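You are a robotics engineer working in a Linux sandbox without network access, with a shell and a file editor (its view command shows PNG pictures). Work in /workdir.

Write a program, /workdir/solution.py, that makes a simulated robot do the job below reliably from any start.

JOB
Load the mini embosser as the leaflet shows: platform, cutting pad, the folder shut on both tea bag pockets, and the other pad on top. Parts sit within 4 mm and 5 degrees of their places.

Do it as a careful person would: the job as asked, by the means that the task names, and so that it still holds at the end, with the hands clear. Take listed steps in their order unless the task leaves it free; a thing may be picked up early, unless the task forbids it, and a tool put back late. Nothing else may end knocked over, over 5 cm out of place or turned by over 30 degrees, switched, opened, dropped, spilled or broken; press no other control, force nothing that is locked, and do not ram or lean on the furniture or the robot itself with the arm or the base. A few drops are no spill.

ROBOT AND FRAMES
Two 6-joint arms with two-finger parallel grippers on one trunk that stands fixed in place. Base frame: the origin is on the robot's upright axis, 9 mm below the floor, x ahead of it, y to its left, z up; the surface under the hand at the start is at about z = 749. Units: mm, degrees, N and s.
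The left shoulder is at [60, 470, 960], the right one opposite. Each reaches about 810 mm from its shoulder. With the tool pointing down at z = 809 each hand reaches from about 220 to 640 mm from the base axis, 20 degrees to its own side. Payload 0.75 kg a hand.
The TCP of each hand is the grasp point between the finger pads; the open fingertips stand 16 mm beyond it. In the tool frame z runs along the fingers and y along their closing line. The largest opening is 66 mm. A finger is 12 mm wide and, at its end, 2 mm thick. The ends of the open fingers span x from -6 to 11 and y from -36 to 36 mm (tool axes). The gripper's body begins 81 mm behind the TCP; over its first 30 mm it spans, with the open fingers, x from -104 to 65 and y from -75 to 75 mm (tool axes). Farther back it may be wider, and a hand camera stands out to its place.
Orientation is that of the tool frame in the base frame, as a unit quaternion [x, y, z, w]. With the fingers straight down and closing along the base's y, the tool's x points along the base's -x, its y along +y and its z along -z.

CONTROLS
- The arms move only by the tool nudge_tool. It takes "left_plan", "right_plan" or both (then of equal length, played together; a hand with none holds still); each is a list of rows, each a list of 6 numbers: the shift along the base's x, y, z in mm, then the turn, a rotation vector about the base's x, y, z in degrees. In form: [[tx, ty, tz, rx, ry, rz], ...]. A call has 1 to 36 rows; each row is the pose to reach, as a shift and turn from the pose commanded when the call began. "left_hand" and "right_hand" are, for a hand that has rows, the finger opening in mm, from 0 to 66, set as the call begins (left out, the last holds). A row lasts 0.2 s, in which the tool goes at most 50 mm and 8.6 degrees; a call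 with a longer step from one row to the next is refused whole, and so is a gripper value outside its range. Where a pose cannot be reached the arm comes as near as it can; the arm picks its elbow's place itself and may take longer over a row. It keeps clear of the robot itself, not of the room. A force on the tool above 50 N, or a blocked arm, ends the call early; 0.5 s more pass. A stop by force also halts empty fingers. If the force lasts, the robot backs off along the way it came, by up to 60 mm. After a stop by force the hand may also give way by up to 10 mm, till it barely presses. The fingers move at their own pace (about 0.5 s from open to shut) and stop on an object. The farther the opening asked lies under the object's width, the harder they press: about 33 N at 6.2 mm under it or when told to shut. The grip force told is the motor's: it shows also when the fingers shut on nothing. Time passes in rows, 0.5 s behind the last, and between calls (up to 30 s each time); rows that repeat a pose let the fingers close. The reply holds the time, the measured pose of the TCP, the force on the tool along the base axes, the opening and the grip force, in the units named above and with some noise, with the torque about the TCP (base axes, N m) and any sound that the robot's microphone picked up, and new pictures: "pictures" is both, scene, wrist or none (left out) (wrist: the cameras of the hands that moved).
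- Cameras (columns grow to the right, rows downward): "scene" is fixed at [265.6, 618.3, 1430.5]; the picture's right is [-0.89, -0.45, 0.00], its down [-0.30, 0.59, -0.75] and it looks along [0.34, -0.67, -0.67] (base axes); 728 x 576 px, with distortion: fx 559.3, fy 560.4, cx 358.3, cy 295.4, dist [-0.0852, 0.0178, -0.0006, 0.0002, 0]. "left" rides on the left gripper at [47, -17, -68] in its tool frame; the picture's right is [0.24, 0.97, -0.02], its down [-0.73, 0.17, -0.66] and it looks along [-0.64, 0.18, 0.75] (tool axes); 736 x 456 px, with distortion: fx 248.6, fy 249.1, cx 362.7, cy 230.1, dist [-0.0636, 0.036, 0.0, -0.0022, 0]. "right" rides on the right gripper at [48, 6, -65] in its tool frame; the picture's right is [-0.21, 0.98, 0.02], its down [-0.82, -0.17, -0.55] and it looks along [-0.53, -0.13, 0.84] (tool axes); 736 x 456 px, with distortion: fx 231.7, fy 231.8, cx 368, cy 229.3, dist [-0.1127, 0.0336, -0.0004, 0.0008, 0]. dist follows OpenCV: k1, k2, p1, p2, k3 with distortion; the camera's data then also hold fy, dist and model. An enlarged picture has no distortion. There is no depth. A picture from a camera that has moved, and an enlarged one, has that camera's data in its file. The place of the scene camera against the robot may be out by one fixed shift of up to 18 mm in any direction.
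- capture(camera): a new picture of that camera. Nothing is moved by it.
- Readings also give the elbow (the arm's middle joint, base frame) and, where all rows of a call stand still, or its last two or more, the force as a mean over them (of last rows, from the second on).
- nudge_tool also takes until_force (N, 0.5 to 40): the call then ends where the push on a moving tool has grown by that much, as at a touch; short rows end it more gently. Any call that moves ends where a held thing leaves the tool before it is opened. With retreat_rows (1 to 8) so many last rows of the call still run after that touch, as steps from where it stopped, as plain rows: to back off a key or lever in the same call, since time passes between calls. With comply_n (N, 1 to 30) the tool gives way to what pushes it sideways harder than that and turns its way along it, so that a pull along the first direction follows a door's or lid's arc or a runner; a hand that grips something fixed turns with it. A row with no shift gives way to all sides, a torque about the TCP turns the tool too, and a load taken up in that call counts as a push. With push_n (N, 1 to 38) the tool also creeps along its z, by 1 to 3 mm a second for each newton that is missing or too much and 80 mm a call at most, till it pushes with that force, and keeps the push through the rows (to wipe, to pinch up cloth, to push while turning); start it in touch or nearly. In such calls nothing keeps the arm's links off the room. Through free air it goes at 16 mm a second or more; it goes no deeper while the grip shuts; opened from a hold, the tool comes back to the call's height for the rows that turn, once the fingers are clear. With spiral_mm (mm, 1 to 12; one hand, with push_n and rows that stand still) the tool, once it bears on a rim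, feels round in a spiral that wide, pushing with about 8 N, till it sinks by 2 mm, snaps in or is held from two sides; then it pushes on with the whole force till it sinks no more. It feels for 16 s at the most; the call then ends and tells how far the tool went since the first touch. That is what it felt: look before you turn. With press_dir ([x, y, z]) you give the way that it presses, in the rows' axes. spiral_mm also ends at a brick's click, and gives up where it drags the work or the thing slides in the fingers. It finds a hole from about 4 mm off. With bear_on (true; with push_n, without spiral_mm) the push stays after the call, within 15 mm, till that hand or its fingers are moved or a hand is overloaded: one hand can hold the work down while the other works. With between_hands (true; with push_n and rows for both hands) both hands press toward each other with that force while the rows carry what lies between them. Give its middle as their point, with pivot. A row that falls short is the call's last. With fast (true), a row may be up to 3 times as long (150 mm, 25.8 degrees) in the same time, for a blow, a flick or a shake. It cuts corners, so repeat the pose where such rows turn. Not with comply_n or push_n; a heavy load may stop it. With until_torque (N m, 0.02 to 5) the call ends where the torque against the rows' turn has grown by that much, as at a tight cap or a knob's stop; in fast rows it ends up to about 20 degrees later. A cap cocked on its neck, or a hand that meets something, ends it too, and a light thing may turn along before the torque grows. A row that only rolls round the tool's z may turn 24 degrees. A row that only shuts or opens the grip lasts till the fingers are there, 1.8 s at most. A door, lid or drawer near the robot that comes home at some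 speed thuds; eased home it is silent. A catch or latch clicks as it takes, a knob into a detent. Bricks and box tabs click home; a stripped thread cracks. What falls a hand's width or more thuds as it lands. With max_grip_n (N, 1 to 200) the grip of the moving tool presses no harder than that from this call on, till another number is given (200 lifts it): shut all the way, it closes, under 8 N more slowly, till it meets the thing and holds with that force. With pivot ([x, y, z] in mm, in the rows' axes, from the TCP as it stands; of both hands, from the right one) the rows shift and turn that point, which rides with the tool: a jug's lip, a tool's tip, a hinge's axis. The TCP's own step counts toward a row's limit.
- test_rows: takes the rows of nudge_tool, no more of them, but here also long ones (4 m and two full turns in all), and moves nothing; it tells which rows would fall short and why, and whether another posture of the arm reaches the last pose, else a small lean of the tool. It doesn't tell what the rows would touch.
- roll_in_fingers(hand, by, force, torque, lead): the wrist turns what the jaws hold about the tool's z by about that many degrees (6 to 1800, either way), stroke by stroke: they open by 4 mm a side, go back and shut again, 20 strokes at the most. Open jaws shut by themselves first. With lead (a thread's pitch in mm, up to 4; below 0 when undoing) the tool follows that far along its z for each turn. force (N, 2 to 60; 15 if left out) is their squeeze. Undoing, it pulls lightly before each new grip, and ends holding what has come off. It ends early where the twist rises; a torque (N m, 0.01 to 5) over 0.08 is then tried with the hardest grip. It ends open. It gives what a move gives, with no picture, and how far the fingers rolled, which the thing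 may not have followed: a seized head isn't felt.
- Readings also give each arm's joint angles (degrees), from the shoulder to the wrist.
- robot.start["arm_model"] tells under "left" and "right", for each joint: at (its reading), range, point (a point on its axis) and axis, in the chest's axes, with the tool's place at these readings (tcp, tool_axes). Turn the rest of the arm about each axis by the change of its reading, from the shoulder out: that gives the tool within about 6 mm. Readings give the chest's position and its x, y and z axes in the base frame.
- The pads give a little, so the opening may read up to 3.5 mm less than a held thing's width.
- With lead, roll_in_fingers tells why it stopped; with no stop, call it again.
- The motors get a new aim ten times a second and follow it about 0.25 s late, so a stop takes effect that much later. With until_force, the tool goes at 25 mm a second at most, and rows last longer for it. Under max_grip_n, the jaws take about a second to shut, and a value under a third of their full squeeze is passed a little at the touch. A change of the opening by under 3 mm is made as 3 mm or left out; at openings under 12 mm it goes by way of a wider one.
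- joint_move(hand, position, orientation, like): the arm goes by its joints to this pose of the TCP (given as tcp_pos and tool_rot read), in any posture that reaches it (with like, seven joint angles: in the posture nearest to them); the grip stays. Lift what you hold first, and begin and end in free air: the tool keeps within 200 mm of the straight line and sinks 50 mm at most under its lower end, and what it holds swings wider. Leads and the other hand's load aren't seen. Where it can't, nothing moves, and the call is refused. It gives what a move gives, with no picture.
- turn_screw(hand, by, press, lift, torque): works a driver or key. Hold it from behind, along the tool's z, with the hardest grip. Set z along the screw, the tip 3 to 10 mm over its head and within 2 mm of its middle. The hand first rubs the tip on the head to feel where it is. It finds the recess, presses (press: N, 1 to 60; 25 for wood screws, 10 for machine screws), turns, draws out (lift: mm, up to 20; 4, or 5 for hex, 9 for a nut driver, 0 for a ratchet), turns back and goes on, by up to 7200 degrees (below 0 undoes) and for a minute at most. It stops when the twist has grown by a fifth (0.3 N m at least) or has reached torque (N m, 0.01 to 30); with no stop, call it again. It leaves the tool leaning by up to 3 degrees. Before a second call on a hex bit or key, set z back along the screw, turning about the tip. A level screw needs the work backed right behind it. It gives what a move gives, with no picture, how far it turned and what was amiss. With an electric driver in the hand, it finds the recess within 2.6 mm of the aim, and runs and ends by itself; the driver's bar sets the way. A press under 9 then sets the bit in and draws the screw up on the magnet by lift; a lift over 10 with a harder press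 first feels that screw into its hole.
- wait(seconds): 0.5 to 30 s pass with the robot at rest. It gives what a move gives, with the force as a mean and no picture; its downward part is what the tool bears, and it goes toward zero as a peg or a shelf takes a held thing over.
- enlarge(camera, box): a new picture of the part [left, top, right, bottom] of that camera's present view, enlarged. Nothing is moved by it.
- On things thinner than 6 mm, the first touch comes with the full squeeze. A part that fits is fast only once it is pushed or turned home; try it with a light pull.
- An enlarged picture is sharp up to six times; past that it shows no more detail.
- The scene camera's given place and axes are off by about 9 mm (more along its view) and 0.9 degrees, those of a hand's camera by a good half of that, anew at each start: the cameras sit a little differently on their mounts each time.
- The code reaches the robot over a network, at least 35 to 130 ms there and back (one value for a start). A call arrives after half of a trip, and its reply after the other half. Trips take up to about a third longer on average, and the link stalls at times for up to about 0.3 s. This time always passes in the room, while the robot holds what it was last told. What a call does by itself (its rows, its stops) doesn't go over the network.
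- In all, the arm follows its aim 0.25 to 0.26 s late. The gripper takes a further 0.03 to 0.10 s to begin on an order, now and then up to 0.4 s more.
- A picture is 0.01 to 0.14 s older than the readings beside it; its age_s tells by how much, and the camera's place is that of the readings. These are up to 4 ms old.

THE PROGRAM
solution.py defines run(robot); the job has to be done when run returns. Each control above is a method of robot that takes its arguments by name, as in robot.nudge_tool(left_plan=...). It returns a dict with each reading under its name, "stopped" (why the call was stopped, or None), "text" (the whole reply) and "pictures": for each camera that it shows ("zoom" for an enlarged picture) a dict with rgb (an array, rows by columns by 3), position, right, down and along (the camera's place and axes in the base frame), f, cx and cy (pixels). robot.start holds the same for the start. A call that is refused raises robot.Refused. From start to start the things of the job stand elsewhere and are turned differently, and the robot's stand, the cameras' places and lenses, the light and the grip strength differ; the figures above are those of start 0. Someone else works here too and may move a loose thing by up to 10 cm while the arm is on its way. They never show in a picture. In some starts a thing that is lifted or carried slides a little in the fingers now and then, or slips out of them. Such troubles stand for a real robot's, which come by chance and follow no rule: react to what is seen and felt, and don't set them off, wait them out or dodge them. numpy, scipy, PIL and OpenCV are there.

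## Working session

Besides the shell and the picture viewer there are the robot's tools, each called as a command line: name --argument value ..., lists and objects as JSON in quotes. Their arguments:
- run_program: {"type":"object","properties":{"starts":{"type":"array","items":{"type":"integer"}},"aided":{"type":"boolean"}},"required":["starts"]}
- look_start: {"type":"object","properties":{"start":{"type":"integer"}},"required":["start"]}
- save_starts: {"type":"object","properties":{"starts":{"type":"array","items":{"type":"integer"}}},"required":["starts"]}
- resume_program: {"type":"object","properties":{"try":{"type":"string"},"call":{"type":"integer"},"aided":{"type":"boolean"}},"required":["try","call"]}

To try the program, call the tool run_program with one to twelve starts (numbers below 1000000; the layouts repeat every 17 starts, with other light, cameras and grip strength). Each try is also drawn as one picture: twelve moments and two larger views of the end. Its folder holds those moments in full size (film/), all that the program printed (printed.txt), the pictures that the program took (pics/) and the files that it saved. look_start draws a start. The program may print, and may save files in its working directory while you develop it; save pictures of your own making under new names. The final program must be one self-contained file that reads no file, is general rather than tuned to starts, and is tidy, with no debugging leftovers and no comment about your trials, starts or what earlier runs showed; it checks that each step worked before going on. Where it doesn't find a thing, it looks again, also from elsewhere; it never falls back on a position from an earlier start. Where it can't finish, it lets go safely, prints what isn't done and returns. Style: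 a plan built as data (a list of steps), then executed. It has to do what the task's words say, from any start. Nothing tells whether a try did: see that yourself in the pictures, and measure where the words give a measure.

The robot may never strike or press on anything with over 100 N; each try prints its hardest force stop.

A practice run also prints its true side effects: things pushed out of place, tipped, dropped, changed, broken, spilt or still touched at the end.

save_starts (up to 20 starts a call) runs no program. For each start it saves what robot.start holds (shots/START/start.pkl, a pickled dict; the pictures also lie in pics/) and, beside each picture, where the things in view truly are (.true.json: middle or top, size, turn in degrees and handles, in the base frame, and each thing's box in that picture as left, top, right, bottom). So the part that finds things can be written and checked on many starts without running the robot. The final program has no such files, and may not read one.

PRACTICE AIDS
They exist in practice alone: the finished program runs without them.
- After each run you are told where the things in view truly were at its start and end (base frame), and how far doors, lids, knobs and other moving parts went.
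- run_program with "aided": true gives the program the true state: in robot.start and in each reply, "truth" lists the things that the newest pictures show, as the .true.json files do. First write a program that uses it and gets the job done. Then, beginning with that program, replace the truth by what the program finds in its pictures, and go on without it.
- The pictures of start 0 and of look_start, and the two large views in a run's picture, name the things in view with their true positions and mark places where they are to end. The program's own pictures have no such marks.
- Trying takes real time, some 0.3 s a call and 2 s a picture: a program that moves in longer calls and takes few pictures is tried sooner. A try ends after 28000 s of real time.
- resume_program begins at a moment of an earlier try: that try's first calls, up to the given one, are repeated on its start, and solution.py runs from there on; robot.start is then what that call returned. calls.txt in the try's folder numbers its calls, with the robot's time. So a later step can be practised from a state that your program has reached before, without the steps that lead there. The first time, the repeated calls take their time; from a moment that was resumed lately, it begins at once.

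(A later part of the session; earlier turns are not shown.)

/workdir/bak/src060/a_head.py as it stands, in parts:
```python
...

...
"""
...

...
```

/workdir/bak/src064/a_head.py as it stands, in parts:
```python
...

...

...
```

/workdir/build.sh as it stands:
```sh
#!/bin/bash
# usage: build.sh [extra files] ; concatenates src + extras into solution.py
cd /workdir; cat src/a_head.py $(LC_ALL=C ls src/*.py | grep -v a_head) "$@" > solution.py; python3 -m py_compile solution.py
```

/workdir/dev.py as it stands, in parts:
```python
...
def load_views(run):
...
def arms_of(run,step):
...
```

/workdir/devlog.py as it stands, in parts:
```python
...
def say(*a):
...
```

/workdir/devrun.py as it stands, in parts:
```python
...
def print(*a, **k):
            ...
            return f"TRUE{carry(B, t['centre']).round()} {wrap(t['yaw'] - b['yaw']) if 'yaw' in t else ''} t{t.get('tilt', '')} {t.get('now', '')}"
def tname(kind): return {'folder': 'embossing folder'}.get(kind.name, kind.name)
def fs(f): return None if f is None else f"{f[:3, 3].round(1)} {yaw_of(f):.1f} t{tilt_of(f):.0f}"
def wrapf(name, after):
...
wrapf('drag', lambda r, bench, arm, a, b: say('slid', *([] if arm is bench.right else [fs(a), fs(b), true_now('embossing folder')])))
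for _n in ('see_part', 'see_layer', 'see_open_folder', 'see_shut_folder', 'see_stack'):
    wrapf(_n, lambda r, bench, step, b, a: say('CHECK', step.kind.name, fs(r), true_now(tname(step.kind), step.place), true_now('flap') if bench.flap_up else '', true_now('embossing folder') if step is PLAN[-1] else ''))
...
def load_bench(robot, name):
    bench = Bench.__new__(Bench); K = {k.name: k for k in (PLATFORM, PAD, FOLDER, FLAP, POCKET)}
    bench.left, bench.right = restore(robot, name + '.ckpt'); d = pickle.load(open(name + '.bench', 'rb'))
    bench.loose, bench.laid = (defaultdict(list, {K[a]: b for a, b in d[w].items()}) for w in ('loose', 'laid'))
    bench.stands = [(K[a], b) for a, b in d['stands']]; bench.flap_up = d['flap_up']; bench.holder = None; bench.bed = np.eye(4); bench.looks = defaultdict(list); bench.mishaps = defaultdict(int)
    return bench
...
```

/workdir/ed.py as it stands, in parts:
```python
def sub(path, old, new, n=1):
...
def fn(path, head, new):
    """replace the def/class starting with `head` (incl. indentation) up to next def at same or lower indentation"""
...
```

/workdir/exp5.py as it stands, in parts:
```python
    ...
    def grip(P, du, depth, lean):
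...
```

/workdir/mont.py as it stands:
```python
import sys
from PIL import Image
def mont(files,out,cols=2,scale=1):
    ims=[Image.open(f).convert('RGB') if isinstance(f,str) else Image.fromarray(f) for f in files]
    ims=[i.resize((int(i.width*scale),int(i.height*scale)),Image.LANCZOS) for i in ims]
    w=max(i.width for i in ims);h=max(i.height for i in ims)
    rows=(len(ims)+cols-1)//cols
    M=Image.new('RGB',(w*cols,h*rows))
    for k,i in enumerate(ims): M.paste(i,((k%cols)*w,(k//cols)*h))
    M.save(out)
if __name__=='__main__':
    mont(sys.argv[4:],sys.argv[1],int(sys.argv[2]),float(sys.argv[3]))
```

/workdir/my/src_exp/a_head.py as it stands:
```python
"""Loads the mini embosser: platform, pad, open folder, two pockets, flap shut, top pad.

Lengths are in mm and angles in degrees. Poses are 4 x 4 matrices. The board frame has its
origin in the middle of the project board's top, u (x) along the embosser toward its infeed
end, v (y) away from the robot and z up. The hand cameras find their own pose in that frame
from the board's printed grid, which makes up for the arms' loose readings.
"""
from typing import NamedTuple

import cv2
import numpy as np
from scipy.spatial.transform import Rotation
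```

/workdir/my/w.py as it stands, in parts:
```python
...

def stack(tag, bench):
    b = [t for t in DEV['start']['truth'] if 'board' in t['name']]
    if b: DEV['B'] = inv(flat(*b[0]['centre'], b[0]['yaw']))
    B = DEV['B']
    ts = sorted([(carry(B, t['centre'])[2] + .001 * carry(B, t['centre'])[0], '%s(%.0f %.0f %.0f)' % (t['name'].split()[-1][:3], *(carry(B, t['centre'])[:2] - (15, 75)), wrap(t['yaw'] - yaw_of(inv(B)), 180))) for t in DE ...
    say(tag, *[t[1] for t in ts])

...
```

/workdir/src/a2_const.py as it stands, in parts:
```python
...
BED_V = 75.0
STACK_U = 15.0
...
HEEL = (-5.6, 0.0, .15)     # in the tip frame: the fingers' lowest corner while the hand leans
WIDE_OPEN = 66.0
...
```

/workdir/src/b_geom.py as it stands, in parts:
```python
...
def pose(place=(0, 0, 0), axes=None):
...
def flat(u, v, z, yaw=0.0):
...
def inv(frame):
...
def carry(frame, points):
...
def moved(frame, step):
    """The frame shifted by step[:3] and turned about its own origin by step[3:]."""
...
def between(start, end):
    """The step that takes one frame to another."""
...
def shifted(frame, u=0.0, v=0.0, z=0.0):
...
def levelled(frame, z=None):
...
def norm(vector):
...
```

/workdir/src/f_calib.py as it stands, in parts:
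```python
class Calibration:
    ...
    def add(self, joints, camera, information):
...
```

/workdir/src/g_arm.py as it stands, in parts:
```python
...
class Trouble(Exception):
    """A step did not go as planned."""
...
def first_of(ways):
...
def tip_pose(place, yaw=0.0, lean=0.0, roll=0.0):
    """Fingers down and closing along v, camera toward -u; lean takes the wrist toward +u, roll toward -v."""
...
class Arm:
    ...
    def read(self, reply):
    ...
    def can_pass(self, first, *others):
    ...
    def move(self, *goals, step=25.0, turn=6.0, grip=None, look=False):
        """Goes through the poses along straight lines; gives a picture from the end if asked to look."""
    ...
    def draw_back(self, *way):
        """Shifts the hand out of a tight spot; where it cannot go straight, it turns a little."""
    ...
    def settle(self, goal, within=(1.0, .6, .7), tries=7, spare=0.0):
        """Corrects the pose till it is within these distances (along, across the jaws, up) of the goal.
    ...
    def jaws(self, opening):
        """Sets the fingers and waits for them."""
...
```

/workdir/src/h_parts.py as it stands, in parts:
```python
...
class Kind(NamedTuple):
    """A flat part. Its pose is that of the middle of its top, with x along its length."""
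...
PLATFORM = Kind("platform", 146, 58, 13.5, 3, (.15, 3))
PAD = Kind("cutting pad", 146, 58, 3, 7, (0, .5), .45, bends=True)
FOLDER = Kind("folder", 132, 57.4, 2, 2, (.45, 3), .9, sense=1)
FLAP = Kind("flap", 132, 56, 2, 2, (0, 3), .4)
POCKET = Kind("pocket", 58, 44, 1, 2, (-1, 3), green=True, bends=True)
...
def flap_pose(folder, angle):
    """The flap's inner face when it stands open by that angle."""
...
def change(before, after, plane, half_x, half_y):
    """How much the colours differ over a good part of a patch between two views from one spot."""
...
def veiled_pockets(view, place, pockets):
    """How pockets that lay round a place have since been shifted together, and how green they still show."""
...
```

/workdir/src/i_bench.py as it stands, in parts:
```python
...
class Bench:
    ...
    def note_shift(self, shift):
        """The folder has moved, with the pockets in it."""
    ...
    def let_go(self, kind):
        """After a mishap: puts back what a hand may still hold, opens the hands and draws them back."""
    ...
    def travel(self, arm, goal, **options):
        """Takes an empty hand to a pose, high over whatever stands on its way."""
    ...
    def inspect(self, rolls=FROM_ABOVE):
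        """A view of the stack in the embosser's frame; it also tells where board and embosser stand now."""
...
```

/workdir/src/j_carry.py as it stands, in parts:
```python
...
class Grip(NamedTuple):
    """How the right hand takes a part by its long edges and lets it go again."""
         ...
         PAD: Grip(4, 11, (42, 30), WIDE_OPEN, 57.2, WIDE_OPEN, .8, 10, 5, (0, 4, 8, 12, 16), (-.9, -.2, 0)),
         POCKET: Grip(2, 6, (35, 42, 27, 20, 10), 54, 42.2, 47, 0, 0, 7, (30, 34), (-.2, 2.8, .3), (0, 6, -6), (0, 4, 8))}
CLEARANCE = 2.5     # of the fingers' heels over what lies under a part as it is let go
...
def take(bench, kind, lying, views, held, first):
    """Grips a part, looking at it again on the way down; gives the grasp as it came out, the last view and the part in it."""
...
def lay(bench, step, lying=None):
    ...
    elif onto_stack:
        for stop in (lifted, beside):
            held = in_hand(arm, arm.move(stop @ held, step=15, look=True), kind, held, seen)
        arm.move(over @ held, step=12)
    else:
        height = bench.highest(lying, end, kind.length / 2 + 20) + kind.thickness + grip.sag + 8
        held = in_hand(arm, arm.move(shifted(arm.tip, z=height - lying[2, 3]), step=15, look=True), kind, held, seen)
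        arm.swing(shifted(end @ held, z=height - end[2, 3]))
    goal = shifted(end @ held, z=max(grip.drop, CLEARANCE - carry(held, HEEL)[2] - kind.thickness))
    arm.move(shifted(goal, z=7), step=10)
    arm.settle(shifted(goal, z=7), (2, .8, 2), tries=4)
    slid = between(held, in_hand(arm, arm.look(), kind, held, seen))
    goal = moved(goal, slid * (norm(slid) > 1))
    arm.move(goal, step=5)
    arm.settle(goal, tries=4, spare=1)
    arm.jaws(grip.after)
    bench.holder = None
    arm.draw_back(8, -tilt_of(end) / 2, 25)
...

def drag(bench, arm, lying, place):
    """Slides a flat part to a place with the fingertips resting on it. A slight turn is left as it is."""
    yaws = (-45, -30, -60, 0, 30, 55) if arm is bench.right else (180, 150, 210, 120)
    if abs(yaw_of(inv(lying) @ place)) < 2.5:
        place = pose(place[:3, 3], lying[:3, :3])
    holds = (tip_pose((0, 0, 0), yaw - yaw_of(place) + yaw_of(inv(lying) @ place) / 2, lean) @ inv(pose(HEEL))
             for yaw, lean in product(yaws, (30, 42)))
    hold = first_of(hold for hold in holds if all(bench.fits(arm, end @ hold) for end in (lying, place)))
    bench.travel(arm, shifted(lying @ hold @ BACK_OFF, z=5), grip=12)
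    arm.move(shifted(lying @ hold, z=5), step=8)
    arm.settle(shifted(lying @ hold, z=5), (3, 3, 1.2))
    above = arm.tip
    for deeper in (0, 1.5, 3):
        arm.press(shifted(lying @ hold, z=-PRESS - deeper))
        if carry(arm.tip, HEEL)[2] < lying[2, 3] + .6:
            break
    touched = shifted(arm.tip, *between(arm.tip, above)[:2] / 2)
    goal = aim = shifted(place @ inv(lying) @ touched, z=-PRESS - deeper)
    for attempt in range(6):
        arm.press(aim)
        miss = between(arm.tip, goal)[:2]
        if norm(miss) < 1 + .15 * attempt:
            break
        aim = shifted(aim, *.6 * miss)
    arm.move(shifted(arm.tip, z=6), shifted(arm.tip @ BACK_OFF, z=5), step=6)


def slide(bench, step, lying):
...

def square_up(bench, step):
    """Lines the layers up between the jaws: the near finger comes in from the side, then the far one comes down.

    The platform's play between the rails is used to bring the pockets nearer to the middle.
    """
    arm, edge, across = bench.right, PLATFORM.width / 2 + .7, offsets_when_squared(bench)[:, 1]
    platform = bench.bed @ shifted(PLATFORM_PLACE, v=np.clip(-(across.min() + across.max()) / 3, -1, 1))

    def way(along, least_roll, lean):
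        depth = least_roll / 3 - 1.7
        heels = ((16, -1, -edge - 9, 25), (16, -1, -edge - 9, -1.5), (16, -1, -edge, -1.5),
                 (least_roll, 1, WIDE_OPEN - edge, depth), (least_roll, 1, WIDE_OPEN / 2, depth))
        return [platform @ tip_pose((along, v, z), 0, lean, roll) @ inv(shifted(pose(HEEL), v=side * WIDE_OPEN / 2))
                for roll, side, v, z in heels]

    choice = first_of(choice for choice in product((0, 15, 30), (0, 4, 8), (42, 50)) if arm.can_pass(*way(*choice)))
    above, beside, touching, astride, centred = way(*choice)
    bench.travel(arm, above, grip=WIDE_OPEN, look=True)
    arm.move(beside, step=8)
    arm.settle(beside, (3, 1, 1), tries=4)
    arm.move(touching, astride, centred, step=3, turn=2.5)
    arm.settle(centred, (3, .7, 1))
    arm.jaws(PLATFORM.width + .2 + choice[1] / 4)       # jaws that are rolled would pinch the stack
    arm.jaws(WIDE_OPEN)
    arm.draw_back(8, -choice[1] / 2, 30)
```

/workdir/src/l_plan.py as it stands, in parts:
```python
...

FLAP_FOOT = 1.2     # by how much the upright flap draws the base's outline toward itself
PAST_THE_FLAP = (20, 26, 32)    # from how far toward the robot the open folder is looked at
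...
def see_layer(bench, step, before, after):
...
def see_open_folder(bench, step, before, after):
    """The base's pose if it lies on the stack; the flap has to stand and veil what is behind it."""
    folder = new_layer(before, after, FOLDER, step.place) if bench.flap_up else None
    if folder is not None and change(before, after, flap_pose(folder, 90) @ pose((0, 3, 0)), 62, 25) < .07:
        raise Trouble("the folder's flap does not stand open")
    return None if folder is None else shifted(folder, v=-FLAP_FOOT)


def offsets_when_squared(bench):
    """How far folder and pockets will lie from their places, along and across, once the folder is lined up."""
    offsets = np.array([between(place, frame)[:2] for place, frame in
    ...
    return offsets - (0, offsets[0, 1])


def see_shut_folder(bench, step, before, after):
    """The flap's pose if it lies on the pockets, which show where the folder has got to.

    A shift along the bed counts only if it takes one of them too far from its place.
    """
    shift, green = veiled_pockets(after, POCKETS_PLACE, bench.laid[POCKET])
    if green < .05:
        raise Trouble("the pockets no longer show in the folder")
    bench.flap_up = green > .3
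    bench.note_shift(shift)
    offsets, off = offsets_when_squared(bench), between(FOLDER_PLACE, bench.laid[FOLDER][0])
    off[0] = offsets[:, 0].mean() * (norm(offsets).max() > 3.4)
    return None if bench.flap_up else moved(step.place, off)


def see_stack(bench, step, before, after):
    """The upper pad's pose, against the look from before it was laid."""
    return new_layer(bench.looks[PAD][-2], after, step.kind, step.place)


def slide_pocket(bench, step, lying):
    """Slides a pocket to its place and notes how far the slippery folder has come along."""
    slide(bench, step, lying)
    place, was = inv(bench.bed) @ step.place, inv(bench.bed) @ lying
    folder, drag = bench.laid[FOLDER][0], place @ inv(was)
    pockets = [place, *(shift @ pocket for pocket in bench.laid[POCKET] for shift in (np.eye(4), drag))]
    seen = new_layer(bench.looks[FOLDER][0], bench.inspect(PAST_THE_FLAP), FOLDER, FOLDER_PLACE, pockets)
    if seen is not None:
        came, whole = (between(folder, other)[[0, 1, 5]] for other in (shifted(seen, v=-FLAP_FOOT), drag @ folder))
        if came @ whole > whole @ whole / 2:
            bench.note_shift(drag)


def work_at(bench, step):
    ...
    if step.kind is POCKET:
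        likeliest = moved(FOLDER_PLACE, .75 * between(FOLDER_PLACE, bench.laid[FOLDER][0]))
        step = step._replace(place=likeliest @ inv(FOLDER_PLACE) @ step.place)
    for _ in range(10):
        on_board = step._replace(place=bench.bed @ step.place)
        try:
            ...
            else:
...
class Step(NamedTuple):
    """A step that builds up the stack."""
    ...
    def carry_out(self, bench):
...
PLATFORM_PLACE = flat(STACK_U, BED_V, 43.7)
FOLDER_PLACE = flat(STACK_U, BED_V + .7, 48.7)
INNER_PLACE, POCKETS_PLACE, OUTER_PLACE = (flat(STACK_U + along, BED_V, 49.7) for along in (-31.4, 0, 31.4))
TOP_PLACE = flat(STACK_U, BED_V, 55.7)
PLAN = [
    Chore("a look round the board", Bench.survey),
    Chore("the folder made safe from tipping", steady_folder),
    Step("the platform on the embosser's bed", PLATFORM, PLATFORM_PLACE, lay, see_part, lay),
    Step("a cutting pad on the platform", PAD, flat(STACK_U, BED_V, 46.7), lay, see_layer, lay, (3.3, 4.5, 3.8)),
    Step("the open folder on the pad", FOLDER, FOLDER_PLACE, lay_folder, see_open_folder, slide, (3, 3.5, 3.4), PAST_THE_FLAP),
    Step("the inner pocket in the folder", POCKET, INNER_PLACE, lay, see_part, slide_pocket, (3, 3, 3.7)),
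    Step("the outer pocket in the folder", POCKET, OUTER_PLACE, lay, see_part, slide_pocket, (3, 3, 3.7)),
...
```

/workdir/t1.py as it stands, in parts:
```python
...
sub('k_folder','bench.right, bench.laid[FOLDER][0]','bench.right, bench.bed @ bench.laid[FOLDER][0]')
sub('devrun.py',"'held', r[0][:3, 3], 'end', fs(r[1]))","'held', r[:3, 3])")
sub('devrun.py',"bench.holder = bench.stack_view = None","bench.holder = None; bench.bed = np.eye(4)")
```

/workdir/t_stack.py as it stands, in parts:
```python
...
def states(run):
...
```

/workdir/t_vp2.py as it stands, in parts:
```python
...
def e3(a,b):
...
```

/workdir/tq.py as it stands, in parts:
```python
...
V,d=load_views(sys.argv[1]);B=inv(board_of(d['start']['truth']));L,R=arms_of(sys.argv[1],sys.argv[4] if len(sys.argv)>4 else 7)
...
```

```bash
cd /workdir && cat > t_vp3.py <<'E'
exec(open('t_vp2.py').read().split('R=[]')[0])
R=[]
for run,laid,vs in C:
    m5,f5,p5=vs[2]
    if 'slid\n' in open(f'runs/{run}/dev.txt').read().split('checkpoint step3')[1].split('checkpoint step5')[0]: continue
    e5=np.array([e3(t,p) for t,p in zip(p5,laid['pocket'])]).mean(0)
    R.append([*e3(FOLDER_PLACE,laid['folder'][0]),*(e3(FOLDER_PLACE,f5[0])+e5)])
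R=np.array(R);print(len(R),R.mean(0),R.std(0),(R[:,:3]-R[:,3:]).std(0),[np.polyfit(R[:,i],R[:,3+i],1).round(2) for i in range(3)])
E
python3 t_vp3.py; python3 - <<'E'
import numpy as np
np.set_printoptions(precision=2,suppress=True,linewidth=200)
R=np.load('/workdir/my/land.npy');N='du dv dyaw heelx heelz lean roll op op2 h dnv dnz tu tz tyaw ttilt relyaw'.split()
X=R[:,3:];D=dict(zip(N,X.T));D['outer']=R[:,2]-3
print(np.unique(D['lean'].round(-0)//3*3,return_counts=True))
for y,xs in (('du','lean heelx outer'),('du','lean tu dnz dnv'),('dv','h heelz outer'),('dv','h dnv dnz'),('dyaw','lean outer heelx heelz h'),('dyaw','lean tyaw tz tu h'),('tu','lean heelx'),('tyaw','lean heelx outer')):
    A=np.c_[np.array([D[k]-D[k].mean() for k in xs.split()]).T,np.ones(len(X))];c=np.linalg.lstsq(A,D[y],rcond=None)[0];r=D[y]-A@c
    print(y,xs,c,'±',np.sqrt(np.diag(np.linalg.inv(A.T@A)))*r.std(),D[y].std().round(2),r.std().round(2))
# same-run correlation
P=[(a,b) for a in R for b in R if a[0]==b[0] and a[1]==b[1] and a[2]<b[2]]
P=np.array(P);print([np.corrcoef(P[:,0,3+i],P[:,1,3+i])[0,1].round(2) for i in range(3)])
E
```

```text
31 [-0.06 -0.61  0.07  0.11 -0.37 -0.  ] [0.92 1.26 0.55 0.94 0.86 0.55] [0.51 0.72 0.59] [array([0.86, 0.17]), array([ 0.57, -0.03]), array([ 0.41, -0.03])]
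(array([18., 27., 33., 39., 42.]), array([ 1,  1, 68,  5, 21]))
du lean heelx outer [ 0.13 -0.    0.14  0.41] ± [0.03 0.08 0.2  0.1 ] 1.07 0.96
du lean tu dnz dnv [ 0.09  0.43 -0.8   0.22  0.41] ± [0.02 0.1  0.17 0.15 0.08] 1.07 0.78
dv h heelz outer [ 0.38 -0.05 -0.33 23.1 ] ± [0.13 0.12 0.21 0.1 ] 1.11 1.03
dv h dnv dnz [ 0.3   0.96  0.02 23.1 ] ± [0.08 0.15 0.17 0.08] 1.11 0.8
dyaw lean outer heelx heelz h [-0.14 -0.66  0.07 -0.26 -0.11  0.39] ± [0.06 0.41 0.17 0.23 0.25 0.2 ] 2.06 1.95
dyaw lean tyaw tz tu h [-0.16  1.07 -0.31 -0.15 -0.29  0.39] ± [0.05 0.25 0.19 0.23 0.17 0.18] 2.06 1.72
tu lean heelx [0.07 0.15 0.25] ± [0.02 0.06 0.08] 0.85 0.76
tyaw lean heelx outer [0.03 0.11 0.15 0.2 ] ± [0.02 0.06 0.16 0.08] 0.79 0.75
[np.float64(0.39), np.float64(0.15), np.float64(0.09)]
```

```bash
cd /workdir && cat > t_p0.py <<'E'
from dev import *
from t_stack import states
n=0
for run in sorted(sum((glob.glob(f'runs/{r}_*') for r in sys.argv[1:]),[])):
    try: s=states(run)
    except Exception: continue
    if '2' in s and '6' in s:
        g=lambda k,w:np.array([t[2:] for t in s[k] if t[1]==w][0])
        try: d=np.r_[g('3','pad')-g('2','pad'),g('6','pad')-g('3','pad'),g('6','platform')-g('2','platform')]
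        except IndexError: continue
        n+=1
        if abs(d).max()>1.5: print(run,d.round(0))
print(n)
E
python3 t_p0.py 04{7,8,9} 05{0,1,2,3,4,5,6,7,8,9} 06{0,1,2,3,4}; python3 tq.py 064_start85 202 269 | cut -c1-190 | awk 'NF>12'
```

```text
runs/051_start27 [-0. -3.  0.  0.  0.  0.  0.  0.  0.]
runs/054_start41 [ 0.  0.  0.  0. -1. -4.  0.  0.  0.]
runs/054_start42 [-1.  0.  0. 12. -0.  1. -1.  0.  0.]
runs/058_start46 [ 0.  1. -1. -0. -2.  0.  0.  0.  0.]
runs/058_start48 [-0.  1. -1. -2. -3.  1. -0.  1.  0.]
runs/059_start55 [ 1.  1. -2. -2. -4. -2.  0.  0.  0.]
runs/059_start61 [-1.  2. -2.  0.  0.  0.  0.  0.  0.]
runs/064_start77 [-0.  1. -2.  0.  0.  0.  0.  0.  0.]
runs/064_start85 [0. 3. 0. 0. 0. 0. 0. 0. 0.]
runs/064_start95 [-0. -2.  0. -0. -1.  0. -0. -1.  0.]
72
202 65.5 0.0 [ 19.8 -31.5 110.7] [ 20.1  32.9 122.7] pla(1 0 0) pad(1 3 0) fol(1 1 0) poc(-32 0 0) poc(32 0 1)
221 58.0 2.3 [ 209.4 -202.4   30. ] [ 208.2 -144.4   30.3] pad(205 -176 1) pla(1 0 0) pad(1 3 0) fol(1 1 0) poc(-32 0 0) poc(32 0 1)
222 57.0 0.1 [  30.  -131.3   70.7] [ 30.2 -74.3  71. ] pla(1 0 0) pad(1 3 0) fol(1 1 0) poc(-32 0 0) poc(32 0 1)
242 58.0 2.0 [ 169.2 -187.3   30. ] [ 168.2 -129.3   30.8] pad(165 -160 1) pla(1 0 0) pad(1 3 0) fol(1 1 0) poc(-32 0 0) poc(32 0 1)
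243 58.0 1.7 [  29.4 -129.9   70.9] [ 29.7 -71.9  71. ] pla(1 0 0) pad(1 3 0) fol(1 1 0) poc(-32 0 0) poc(32 0 1) pad(26 -101 -1)
244 58.0 2.0 [ 10.  -27.3  70.3] [ 9.7 30.5 74.6] pla(1 0 0) pad(1 3 0) fol(1 1 0) poc(-32 0 0) poc(32 0 1) pad(8 0 0)
245 58.0 1.8 [  3.1 -27.1  63.2] [ 3.2 30.7 67.6] pla(1 0 0) pad(1 3 0) fol(1 1 0) poc(-32 0 0) poc(32 0 1) pad(1 1 0)
248 58.0 2.0 [  3.7 -29.5  54.2] [ 3.9 28.4 58.1] pla(1 0 0) pad(1 3 0) fol(1 1 0) poc(-32 0 0) poc(32 0 1) pad(2 -1 0)
249 58.0 1.9 [  3.  -27.3  53.7] [ 3.1 30.6 57.5] pla(1 0 0) pad(1 3 0) fol(1 1 0) poc(-32 0 0) poc(32 0 1) pad(1 1 0)
250 58.0 1.7 [  4.4 -26.7  52.7] [ 4.2 31.2 56.8] pla(1 0 0) pad(1 3 0) fol(1 1 0) poc(-32 0 0) poc(32 0 1) pad(2 1 0)
251 58.0 1.7 [  4.6 -28.9  53.6] [ 4.7 28.9 57.7] pla(1 0 0) pad(1 3 0) fol(1 0 0) poc(-33 -1 0) poc(32 -1 0) pad(2 -1 0)
252 58.0 1.5 [  3.2 -27.8  54.7] [ 3.2 30.  58.6] pla(1 0 0) pad(1 3 0) fol(1 0 0) poc(-33 -1 0) poc(32 -1 0) pad(1 1 0)
262 66.0 0.0 [ -2.3 -30.8  42.6] [-2.  35.2 42.7] pla(1 1 -1) pad(0 4 0) fol(0 1 -1) poc(-33 0 0) poc(32 0 0) pad(1 1 0)
265 58.2 0.6 [ -0.9 -28.1  42.3] [-1.1 30.1 42.1] pla(1 1 -1) pad(0 1 0) fol(0 0 0) poc(-33 -1 0) poc(32 -1 0) pad(0 1 0)
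```

```bash
cd /workdir && cat > x.py <<'E'
from ed import *
sub('h_','FLAP = Kind(','SHUT_FOLDER = Kind("shut folder", 132, 57.4, 6, 2, (0, 3))\nFLAP = Kind(')
sub('j_',"""POCKET: Grip(2, 6, (35, 42, 27, 20, 10), 54, 42.2, 47, 0, 0, 7, (30, 34), (-.2, 2.8, .3), (0, 6, -6), (0, 4, 8))}""",
"""POCKET: Grip(2, 6, (35, 42, 27, 20, 10), 54, 42.2, 47, 0, 0, 3, (30, 34), (0, 2.7, -.3), (0, 6, -6), (0, 4, 8)),
         SHUT_FOLDER: Grip(0, 4.5, (42, 50), WIDE_OPEN, 56.8, WIDE_OPEN, 0, 0, 0, (0, 2, 4), (0, 0, 0))}""")
sub('j_',"""    goal = shifted(end @ held, z=max(grip.drop, CLEARANCE - carry(held, HEEL)[2] - kind.thickness))
""","""    depth = -carry(held, HEEL)[2]       # a tipped part glides down the near finger by that much
    goal = shifted(end @ held, v=(grip.depth - depth) * end[2, 1], z=max(grip.drop, CLEARANCE + depth - kind.thickness))
""")
sub('j_','''def drag(bench, arm''','''def shift(bench, step, lying):
    """Moves the uppermost layer to its place by its edges, without lifting it or bearing on it."""
    arm, kind = bench.right, step.kind
    holds = (tip_pose((along, 0, roll / 6 - .78 * kind.thickness), 0, lean, roll) @ inv(pose(HEEL))
             for roll, along, lean in product(range(int(.8 * kind.thickness) + 1), (0, 20, 40), (42, 50)))
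    held = next((hold for hold in holds if arm.can_pass(shifted(lying @ hold, z=35), lying @ hold, step.place @ hold)), None)
    if held is None:
        return slide(bench, step, lying)
    held, _ = take(bench, kind, lying, [], held, lying @ held)
    bench.holder = None
    arm.move(step.place @ held, step=3, turn=2)
    arm.settle(step.place @ held, (.7, .5, 1.5), tries=4)
    arm.jaws(WIDE_OPEN)
    arm.draw_back(8, 0, 30)


def drag(bench, arm''')
sub('j_',"(-45, -30, -60, 0, 30, 55) if arm","(-75, -30, 0, 30, 55) if arm")
fn('j_','def square_up(','''
def square_up(bench, step):
    """Lines the layers up between the jaws: the near finger comes in from the side, then the far one comes down."""
    arm, edge, platform = bench.right, PLATFORM.width / 2 + .7, bench.bed @ PLATFORM_PLACE

    def way(along, least_roll, lean):
        depth = least_roll / 3 - 1.7
        heels = ((16, -1, -edge - 9, 25), (16, -1, -edge - 9, -1.5), (16, -1, -edge, -1.5),
                 (least_roll, 1, WIDE_OPEN - edge, depth), (least_roll, 1, WIDE_OPEN / 2, depth))
        return [platform @ tip_pose((along, v, z), 0, lean, roll) @ inv(shifted(pose(HEEL), v=side * WIDE_OPEN / 2))
                for roll, side, v, z in heels]

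    choice = first_of(choice for choice in product((0, 15, 30), (0, 4, 8), (42, 50)) if arm.can_pass(*way(*choice)))
    above, beside, touching, astride, centred = way(*choice)
    bench.travel(arm, above, grip=WIDE_OPEN, look=True)
    arm.move(beside, step=8)
    arm.settle(beside, (3, 1, 1), tries=4)
    arm.move(touching, astride, centred, step=3, turn=2.5)
    arm.settle(centred, (3, .7, 1))
    arm.jaws(PLATFORM.width + .2 + choice[1] / 4)       # jaws that are rolled would pinch the stack
    arm.jaws(WIDE_OPEN)
    arm.draw_back(8, -choice[1] / 2, 30)
''')
fn('l_','def offsets_when_squared(','''
def misfit(bench):
    """How the folder and its pockets lie as a whole against their places.

    Gives the shift whose undoing would leave them the widest margins, and how much of the tolerance
    the worst of them takes up now and then.
    """
    frames = bench.laid[FOLDER] + bench.laid[POCKET]
    places = np.array([FOLDER_PLACE, INNER_PLACE, OUTER_PLACE][:len(frames)])
    offsets = np.array([between(place, frame)[[0, 1, 5]] for place, frame in zip(places, frames)])
    steps = np.vstack([(0, 0, 0), offsets.mean(0) + np.mgrid[-4:4:41j, -4:4:41j, -4:4:41j].reshape(3, -1).T])
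    left = offsets - steps[:, None]
    left[..., 1] -= np.radians(steps[:, 2:]) * (places[:, 0, 3] - STACK_U)
    shares = np.c_[norm(left[..., :2]) / TOLERANCE[0], np.abs(left[..., 2]) / TOLERANCE[1]]
    best = (shares ** 6).sum(1).argmin()
    whole = POCKETS_PLACE @ flat(*steps[best, :2], 0, steps[best, 2]) @ inv(POCKETS_PLACE)
    return whole, shares[0].max(), shares[best].max()
''')
fn('l_','def see_shut_folder(','''
def see_shut_folder(bench, step, before, after):
    """The folder's pose if its flap lies on the pockets, which show where it has got to."""
    way, green = veiled_pockets(after, POCKETS_PLACE, bench.laid[POCKET])
    if green < .05:
        raise Trouble("the pockets no longer show in the folder")
    bench.flap_up = green > .3
    bench.note_shift(way)
    return None if bench.flap_up else levelled(bench.laid[FOLDER][0], step.place[2, 3])


def see_contents(bench, step, before, after):
    """The pose of the shut folder and its pockets as a whole; it counts as in place unless a shift is worth while."""
    if see_shut_folder(bench, step, before, after) is None:
        raise Trouble("the folder has come open")
    whole, now, then = misfit(bench)
    return whole @ step.place if now > max(.68, then + .1) else step.place


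def shift_contents(bench, step, lying):
    folder = bench.bed @ levelled(bench.laid[FOLDER][0], SHUT_PLACE[2, 3])
    shift(bench, step._replace(place=step.place @ inv(lying) @ folder), folder)
''')
fn('l_','def see_stack(','')
sub('l_','\n\n\n\n\n\ndef slide_pocket','\n\n\ndef slide_pocket')
sub('l_',"""        likeliest = moved(FOLDER_PLACE, .75 * between(FOLDER_PLACE, bench.laid[FOLDER][0]))
        step = step._replace(place=likeliest @ inv(FOLDER_PLACE) @ step.place)
""","""        step = step._replace(place=moved(step.place, .8 * between(step.place, misfit(bench)[0] @ step.place)))
""")
sub('l_',"FLAP_FOOT = 1.2 ","TOLERANCE = (4.0, 5.0)      # of a part's place and of its turn\nFLAP_FOOT = 1.2 ")
sub('l_',"""    return None if folder is None else shifted(folder, v=-FLAP_FOOT)
""","""    if folder is None:
        return None
    off = between(step.place, shifted(folder, v=-FLAP_FOOT))
    return moved(step.place, off - np.clip(off * (.15, .4, 0, 0, 0, .5), -.8, .8))     # the hand is as sure as this look
""")
sub('l_',"""    if folder is not None and change(before, after, flap_pose(folder, 90) @ pose((0, 3, 0)), 62, 25) < .07:
        raise Trouble("the folder's flap does not stand open")
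    if folder is None:
        return None
""","""    if folder is None:
        return None
    if change(before, after, flap_pose(folder, 90) @ pose((0, 3, 0)), 62, 25) < .07:
        raise Trouble("the folder's flap does not stand open")
""")
sub('l_',"TOP_PLACE = flat(STACK_U, BED_V, 55.7)\n","SHUT_PLACE = shifted(FOLDER_PLACE, z=4)\n")
s=open('src/l_plan.py').read()
i=s.index('    Step("the inner pocket');j=s.index(']\n\n\ndef run')
s=s[:i]+'''    Step("the inner pocket in the folder", POCKET, INNER_PLACE, lay, see_part, slide_pocket, (4.4, 4.4, 5.8)),
    Step("the outer pocket in the folder", POCKET, OUTER_PLACE, lay, see_part, slide_pocket, (4.6, 4.6, 6)),
    Step("the folder shut", SHUT_FOLDER, SHUT_PLACE, shut_flap, see_shut_folder, shift, (7, 4.5, 5)),
    Step("the layers squared up", SHUT_FOLDER, SHUT_PLACE, square_up, see_contents, shift_contents, (.7, .7, .7)),
    Step("the other pad on top", PAD, flat(STACK_U, BED_V, 55.7), lay, see_layer, shift, (2.9, 2.9, 3.4)),
'''+s[j:]
s=s.replace("lay, see_layer, lay, (3.3, 4.5, 3.8))","lay, see_layer, shift, (2.8, 3.6, 3.4))")
s=s.replace("""    folder, drag = bench.laid[FOLDER][0], place @ inv(was)
    pockets = [place, *(shift @ pocket for pocket in bench.laid[POCKET] for shift in (np.eye(4), drag))]""","""    folder, slid = bench.laid[FOLDER][0], place @ inv(was)
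    pockets = [place, *(way @ pocket for pocket in bench.laid[POCKET] for way in (np.eye(4), slid))]""").replace("drag @ folder))","slid @ folder))").replace("note_shift(drag)","note_shift(slid)")
open('src/l_plan.py','w').write(s)
sub('devrun.py',"'see_shut_folder', 'see_stack')","'see_shut_folder', 'see_contents')")
sub('devrun.py',"{'folder': 'embossing folder'}","{'folder': 'embossing folder', 'shut folder': 'embossing folder'}")
sub('devrun.py',"(PLATFORM, PAD, FOLDER, FLAP, POCKET)}","(PLATFORM, PAD, FOLDER, FLAP, POCKET, SHUT_FOLDER)}")
sub('devrun.py',"for _n in (","wrapf('misfit', lambda r, bench: say('misfit', between(POCKETS_PLACE, r[0] @ POCKETS_PLACE)[[0, 1, 5]].round(1), *np.round(r[1:], 2)) if bench.laid[SHUT_FOLDER] else 0)\nwrapf('shift', lambda r, *a: say('shifted'))\nfor _n in (")
E
python3 x.py && grep -n "shift\b" src/*.py | grep -v "^src/l_\|def shift\|#\|\"\"\"" | cut -c1-120 | head -30; grep "checkpoint step6" runs/064_start{76,95,82}/dev.txt
```

```text
src/f_calib.py:72:        self.numbers[:6] = between(self.board, inv(shift @ self.base))
src/f_calib.py:73:        self.sightings = [(joints, shift @ camera, weight / 2) for joints, camera, weight in self.sigh
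src/h_parts.py:49:    The doubt is that of its shift and turn in its own axes, and of its bow. So many faint edges do no
src/h_parts.py:280:    def bed(shift):
src/h_parts.py:281:        return guess @ lip @ flat(step[0, 3], shift[0], 0, shift[1]) @ inv(lip)
src/h_parts.py:285:        shift, _, met, _ = fit_edges([view], lambda shift, _: carry(bed(shift), np.vstack(rails)), st
src/h_parts.py:287:        miss = between(*(frame @ pose((STACK_U, BED_V, 0)) for frame in (guess, bed(shift))))[[0, 1, 
src/h_parts.py:289:            return bed(shift) if norm(miss) > 1.7 else guess
src/i_bench.py:32:    def note_shift(self, shift):
src/i_bench.py:35:            self.laid[kind] = [shift @ frame for frame in self.laid[kind]]
src/i_bench.py:89:        shift = np.eye(4) if found is None else levelled(found[0] @ inv(view.frame), 0)
src/i_bench.py:90:        if norm(shift[:2, 3]) > .9 or abs(yaw_of(shift)) > .4:
src/i_bench.py:91:            view.frame = shift @ view.frame
src/i_bench.py:93:                arm.model.shift_board(shift)
runs/064_start76/dev.txt:[239] checkpoint step6
runs/064_start95/dev.txt:[236] checkpoint step6
runs/064_start82/dev.txt:[214] checkpoint step6
```

```bash
cd /workdir && grep -n "def shift\|shift(\|, shift,\|shift_contents" src/*.py devrun.py | cut -c1-150
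```

```text
src/b_geom.py:51:def shifted(frame, u=0.0, v=0.0, z=0.0):
src/f_calib.py:70:    def shift_board(self, shift):
src/i_bench.py:32:    def note_shift(self, shift):
src/j_carry.py:194:def shift(bench, step, lying):
src/l_plan.py:61:    bench.note_shift(way)
src/l_plan.py:73:def shift_contents(bench, step, lying):
src/l_plan.py:75:    shift(bench, step._replace(place=step.place @ inv(lying) @ folder), folder)
src/l_plan.py:88:            bench.note_shift(slid)
src/l_plan.py:150:    Step("a cutting pad on the platform", PAD, flat(STACK_U, BED_V, 46.7), lay, see_layer, shift, (2.8, 3.6, 3.4)),
src/l_plan.py:154:    Step("the folder shut", SHUT_FOLDER, SHUT_PLACE, shut_flap, see_shut_folder, shift, (7, 4.5, 5)),
src/l_plan.py:155:    Step("the layers squared up", SHUT_FOLDER, SHUT_PLACE, square_up, see_contents, shift_contents, (.7, .7, .7)),
src/l_plan.py:156:    Step("the other pad on top", PAD, flat(STACK_U, BED_V, 55.7), lay, see_layer, shift, (2.9, 2.9, 3.4)),
```

```bash
cd /workdir && sed -i 's/def shift(bench/def nudge(bench/' src/j_carry.py && sed -i 's/shift_contents/nudge_contents/g; s/    shift(bench, step/    nudge(bench, step/; s/, shift, (/, nudge, (/' src/l_plan.py && sed -i "s/wrapf('shift', lambda r, \*a: say('shifted'))/wrapf('nudge', lambda r, *a: say('nudged'))/" devrun.py && python3 - <<'E'
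s=open('/workdir/my/w.py').read()
st=s[s.index('def stack'):s.index('TRIALS')]
open('/workdir/my/n.py','w').write('\n'+st+'''
TRIALS = [(-2, 2, 2), (0, 0, -3), (2, 1, 2), (-2, -1, 0), (0, 2, -2), (1, -2, 1), (0, 0, 2), (-1.5, 0, -2)]
def resumed(robot):
    bench = load_bench(robot, RESUME)
    step = PLAN[-3]
    see_shut_folder(bench, step, None, bench.inspect())
    for d in TRIALS:
        a = POCKETS_PLACE
        whole = misfit(bench)[0] @ SHUT_PLACE
        goal = SHUT_PLACE @ flat(d[0], d[1], 0, d[2])
        try: nudge_contents(bench, step._replace(place=bench.bed @ goal), bench.bed @ whole)
        except Trouble as t: say('T', t); bench.let_go(SHUT_FOLDER)
        see_shut_folder(bench, step, None, bench.inspect()); stack('after', bench)
        say('TRIAL', between(whole, goal)[[0, 1, 5]].round(1), 'miss', between(goal, misfit(bench)[0] @ SHUT_PLACE)[[0, 1, 5]].round(1))
    PLAN[-1].carry_out(bench); step = PLAN[-1]; lying = bench.laid[PAD][-1]
    for d in ((3, 0, 0), (0, 3, 0), (0, 0, 3), (-3, -2, 0), (0, 0, 0)):
        goal = step.place @ flat(d[0], d[1], 0, d[2])
        try: nudge(bench, step._replace(place=bench.bed @ goal), bench.bed @ lying)
        except Trouble as t: say('T', t); bench.let_go(PAD)
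        was, lying = lying, see_layer(bench, step, bench.looks[PAD][-1], bench.inspect()); stack('after', bench)
        say('TRIAL', between(was, goal)[[0, 1, 5]].round(1), 'miss', between(goal, lying)[[0, 1, 5]].round(1))
RESUME = '/workdir/runs/064_start76/step6'
''')
E
./build.sh devlog.py devrun.py my/n.py
```

```text
(no output)
```

resume_program --try "064_start76" --call 239 --aided true

```text
start 76: the program ran to its end; ended at 662 s after 98 calls; force stops 0; side effects: none; picture: runs/069_start76/film.png
truly, at the start (base frame, mm): mini platform middle [656.0, -372.0, 762.0], turned -68.0 degrees; mini cutting pad middle [506.0, -302.0, 767.0], turned -89.0 degrees; mini embossing folder middle [368.0, 149.0, 769.0], turned -102.0 degrees; small tea bag pocket middle [383.0, -11.0, 766.0], turned -83.0 degrees; small tea bag pocket middle [387.0, -126.0, 766.0], turned -91.0 degrees; mini cutting pad middle [403.0, -306.0, 767.0], turned -87.0 degrees; mini folder flap middle [424.0, 137.0, 769.0], turned to 180.0 degrees (shut 0.0, open 180.0); mini crank middle [546.0, 11.0, 822.0], turned to -0.0 degrees (shut 0.0, open 360.0); grey project board middle [495.0, -82.0, 756.0], turned -88.0 degrees; mini embosser middle [568.0, -18.0, 805.0], turned -88.0 degrees; mini roller middle [567.0, 5.0, 775.0], turned to -0.0 degrees (shut 0.0, open 360.0)
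truly, at the end (base frame, mm): mini platform middle [576.0, -94.0, 792.0], turned -87.0 degrees; mini cutting pad middle [579.0, -91.0, 801.0], turned -87.0 degrees; mini embossing folder middle [504.0, -97.0, 757.0], turned -85.0 degrees; small tea bag pocket middle [504.0, -131.0, 758.0], turned -88.0 degrees; small tea bag pocket middle [495.0, -63.0, 758.0], turned -85.0 degrees; mini cutting pad middle [403.0, -306.0, 767.0], turned -87.0 degrees; mini folder flap middle [504.0, -97.0, 760.0], turned to -0.0 degrees (shut 0.0, open 180.0); mini embosser middle [570.0, -17.0, 805.0], turned -87.0 degrees; mini crank middle [548.0, 11.0, 822.0], turned to -0.5 degrees (shut 0.0, open 360.0); grey project board middle [495.0, -83.0, 756.0], turned -88.0 degrees; mini roller middle [569.0, 5.0, 775.0], turned to -0.5 degrees (shut 0.0, open 360.0); leaflet middle [809.0, -63.0, 876.0], turned -84.0 degrees
truly, parts that move: mini folder flap turns from 0 (shut) to 180 (open) degrees: 180 at the start, -0 to 180 on the way, -0 at the end; mini crank turns from 0 (shut) to 360 (open) degrees: -0 at the start, -0.5 to -0 on the way, -0.5 at the end; mini roller turns from 0 (shut) to 360 (open) degrees: -0 at the start, -0.5 to -0 on the way, -0.5 at the end
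```

```bash
cd /workdir && f=$(ls -d runs/*_start76 | tail -1); grep -v "CHECK\|nudged\| hand \|checkpoint" $f/dev.txt | sed 's/took.*open/open/; s/held.*//' | cut -c1-150 | tail -50
```

```text
[8] open 57.0 0.0 
[14] after pla(-0 2 0) pad(1 1 0) fol(2 2 -2) poc(-30 5 -6) poc(33 2 -2)
[14] TRIAL [-4.5  3.1  5.1] miss [ 4.5  1.4 -5.8]
[22] open 57.0 0.0 
[28] after pla(-0 2 0) pad(1 1 0) fol(1 1 -3) poc(-30 7 -9) poc(33 1 -4)
[28] TRIAL [-2.5 -3.4  0.8] miss [ 2.1  3.6 -3.8]
[39] open 57.0 0.0 
[44] after pla(-0 2 0) pad(1 1 0) fol(1 2 -2) poc(-30 7 -8) poc(32 3 -3)
[44] TRIAL [-0.1 -2.6  8.8] miss [-0.6  4.1 -7.3]
[55] open 57.0 0.1 
[60] after pla(-0 2 0) pad(1 1 0) fol(-0 2 -1) poc(-32 8 -9) poc(31 7 -3)
[60] TRIAL [-3.4 -6.1  5.3] miss [ 2.   8.8 -4.6]
[71] open 57.0 0.2 
[78] after pla(-0 1 0) pad(1 -0 0) fol(2 -8 2) poc(-29 -2 -7) poc(34 2 -1)
[78] TRIAL [-0.  -5.8  2.6] miss [ 3.3 -1.2  1.9]
[89] open 57.7 2.8 
[98] Traceback (most recent call last):
  File "solution.py", line 2100, in dev_run
    try: body(Logged(robot))
         ~~~~^^^^^^^^^^^^^^^
  File "solution.py", line 2195, in resumed
    see_shut_folder(bench, step, None, bench.inspect()); stack('after', bench)
    ~~~~~~~~~~~~~~~^^^^^^^^^^^^^^^^^^^^^^^^^^^^^^^^^^^^
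  File "solution.py", line 2142, in g
    r = f(*a, **k); after(r, *a); return r
  File "solution.py", line 1956, in see_shut_folder
    raise Trouble("the pockets no longer show in the folder")
<run_path>.Trouble: the pockets no longer show in the folder

[98] PRINT  resumed
    see_shut_folder(bench, step, None, bench.inspect()); stack('after', bench)
    ~~~~~~~~~~~~~~~^^^^^^^^^^^^^^^^^^^^^^^^^^^^^^^^^^^^
  File "solution.py", line 2142, in g
    r = f(*a, **k); after(r, *a); return r
  File "solution.py", line 1956, in see_shut_folder
    raise Trouble("the pockets no longer show in the folder")
<run_path>.Trouble: the pockets no longer show in the folder

[98] cpu 12.752023374
```

```bash
cd /workdir && cat > t_x.py <<'E'
from dev import *
V,d=load_views(sys.argv[1]);L,R=arms_of(sys.argv[2],6)
for c,n,r in d['replies']:
    if int(sys.argv[3])<=c<=int(sys.argv[4]) and 'right_opening' in r:
        R.read(r);hs=[carry(R.tip,np.add(HEEL,(0,s*R.opening/2,0))) for s in (-1,1)]
        ts=[(t['name'].split()[-1][:3],*[int(x) for x in t['centre']],t.get('yaw',''),t.get('tilt',t.get('now'))) for t in r['truth'] if t['name'].split()[-1] in('folder','flap')]
        print(c,r['right_opening'],r['right_grip_force'],*[(h-(15,75,0)).round(1) for h in hs],' '.join(str(x) for t in ts for x in t))
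E
python3 t_x.py 069_start76 064_start76 3 14; python3 t_x.py 069_start76 064_start76 83 98; ls runs/069_start76/film
```

```text
3 65.9 0.0 [  0.1 -32.9  68.3] [ 2.5 32.9 68.1] fol 568 -97 803 -89.0 0 fla 568 -97 807  -0.0
5 65.9 0.0 [ -0.6 -31.9  58.6] [ 2.1 33.9 58.7] fol 568 -97 803 -89.0 0 fla 568 -97 807  -0.0
7 65.9 0.0 [ -0.4 -33.2  47.8] [ 2.  32.7 47.9] fol 568 -97 803 -89.0 0 fla 568 -97 807  -0.0
8 57.0 0.0 [ -0.4 -28.6  48. ] [ 1.8 28.4 48. ] fol 570 -97 803 -90.0 0 fla 570 -97 807  -0.0
9 57.0 0.1 [ -3.4 -24.5  48.2] [-6.1 32.4 48.2] fol 574 -97 803 -91.0 0 fla 574 -97 807  -0.0
10 57.0 0.1 [ -2.2 -25.4  46.8] [-4.9 31.5 46.6] fol 573 -97 803 -90.0 0 fla 573 -97 807  -0.0
11 65.9 0.0 [ -1.4 -29.8  47.2] [-4.7 36.  47. ] fol 573 -97 803 -90.0 0 fla 573 -97 807  -0.0
12 65.9 0.0 [  5.9 -30.1  76.6] [ 2.7 35.7 76.9] fol 573 -97 803 -90.0 0 fla 573 -97 807  -0.0
13 65.9 0.1 [  5.8 -40.4 111.2] [  2.4  25.4 111.7] fol 573 -97 803 -90.0 0 fla 573 -97 807  -0.0
14 65.9 0.1 [ 19.2 -32.6 113.9] [ 19.3  32.8 122.6] fol 573 -97 803 -90.0 0 fla 573 -97 807  -0.0
84 65.9 0.1 [  2.1 -30.1  51.2] [ 1.4 35.7 51.4] fol 564 -97 803 -86.0 0 fla 564 -97 807  -0.0
85 65.9 0.7 [  1.9 -29.8  51. ] [ 1.3 36.1 50.8] fol 564 -97 803 -86.0 0 fla 564 -97 807  -0.0
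86 65.9 1.1 [  1.8 -30.   50.9] [ 1.1 35.9 50.8] fol 564 -97 804 -86.0 3 fla 564 -97 808  -0.0
87 65.9 1.1 [  1.4 -30.1  50.6] [ 0.8 35.7 50.4] fol 564 -96 807 -86.0 9 fla 563 -96 810  -0.0
88 65.9 0.2 [  1.9 -32.3  44.8] [ 0.4 33.5 45.2] fol 554 -97 822 -88.0 63 fla 551 -97 824  -0.0
89 57.7 2.8 [  1.  -28.5  45.2] [-0.5 29.1 45.9] fol 559 -96 821 -87.0 58 fla 556 -96 823  -0.0
90 57.7 1.7 [  0.6 -28.7  45.5] [-1.3 29.  45.7] fol 560 -95 821 -87.0 56 fla 557 -96 823  -0.0
91 57.4 1.0 [ -0.6 -28.3  45.9] [-2.3 29.  46. ] fol 560 -94 821 -87.0 56 fla 557 -95 823  -0.0
92 57.4 1.1 [ -1.  -28.4  45.9] [-2.6 29.  46. ] fol 560 -94 821 -87.0 56 fla 557 -94 823  -0.0
93 57.4 1.4 [ -1.2 -28.4  45.8] [-2.9 29.  45.9] fol 560 -94 821 -87.0 56 fla 557 -94 823  -0.0
94 57.4 2.0 [ -1.2 -28.6  45.5] [-3.  28.8 45.7] fol 560 -94 821 -87.0 56 fla 557 -94 823  -0.0
95 65.5 0.1 [ -1.8 -33.7  45.3] [-4.1 31.8 45.7] fol 555 -94 805 -86.0 25 fla 554 -94 808  -0.0
96 65.5 0.1 [  6.1 -38.   68.9] [ 3.3 27.4 68.7] fol 504 -97 757 -85.0 0 fla 504 -97 760  -0.0
97 65.5 0.1 [  6.3 -47.  109.6] [  3.7  18.5 109.5] fol 504 -97 757 -85.0 0 fla 504 -97 760  -0.0
98 65.5 0.0 [ 19.8 -31.9 112.2] [ 19.9  33.  121.1] fol 504 -97 757 -85.0 0 fla 504 -97 760  -0.0
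00_475s.png
01_502s.png
02_502s.png
03_529s.png
04_557s.png
05_557s.png
06_587s.png
07_587s.png
08_619s.png
09_652s.png
10_652s.png
11_662s.png
```

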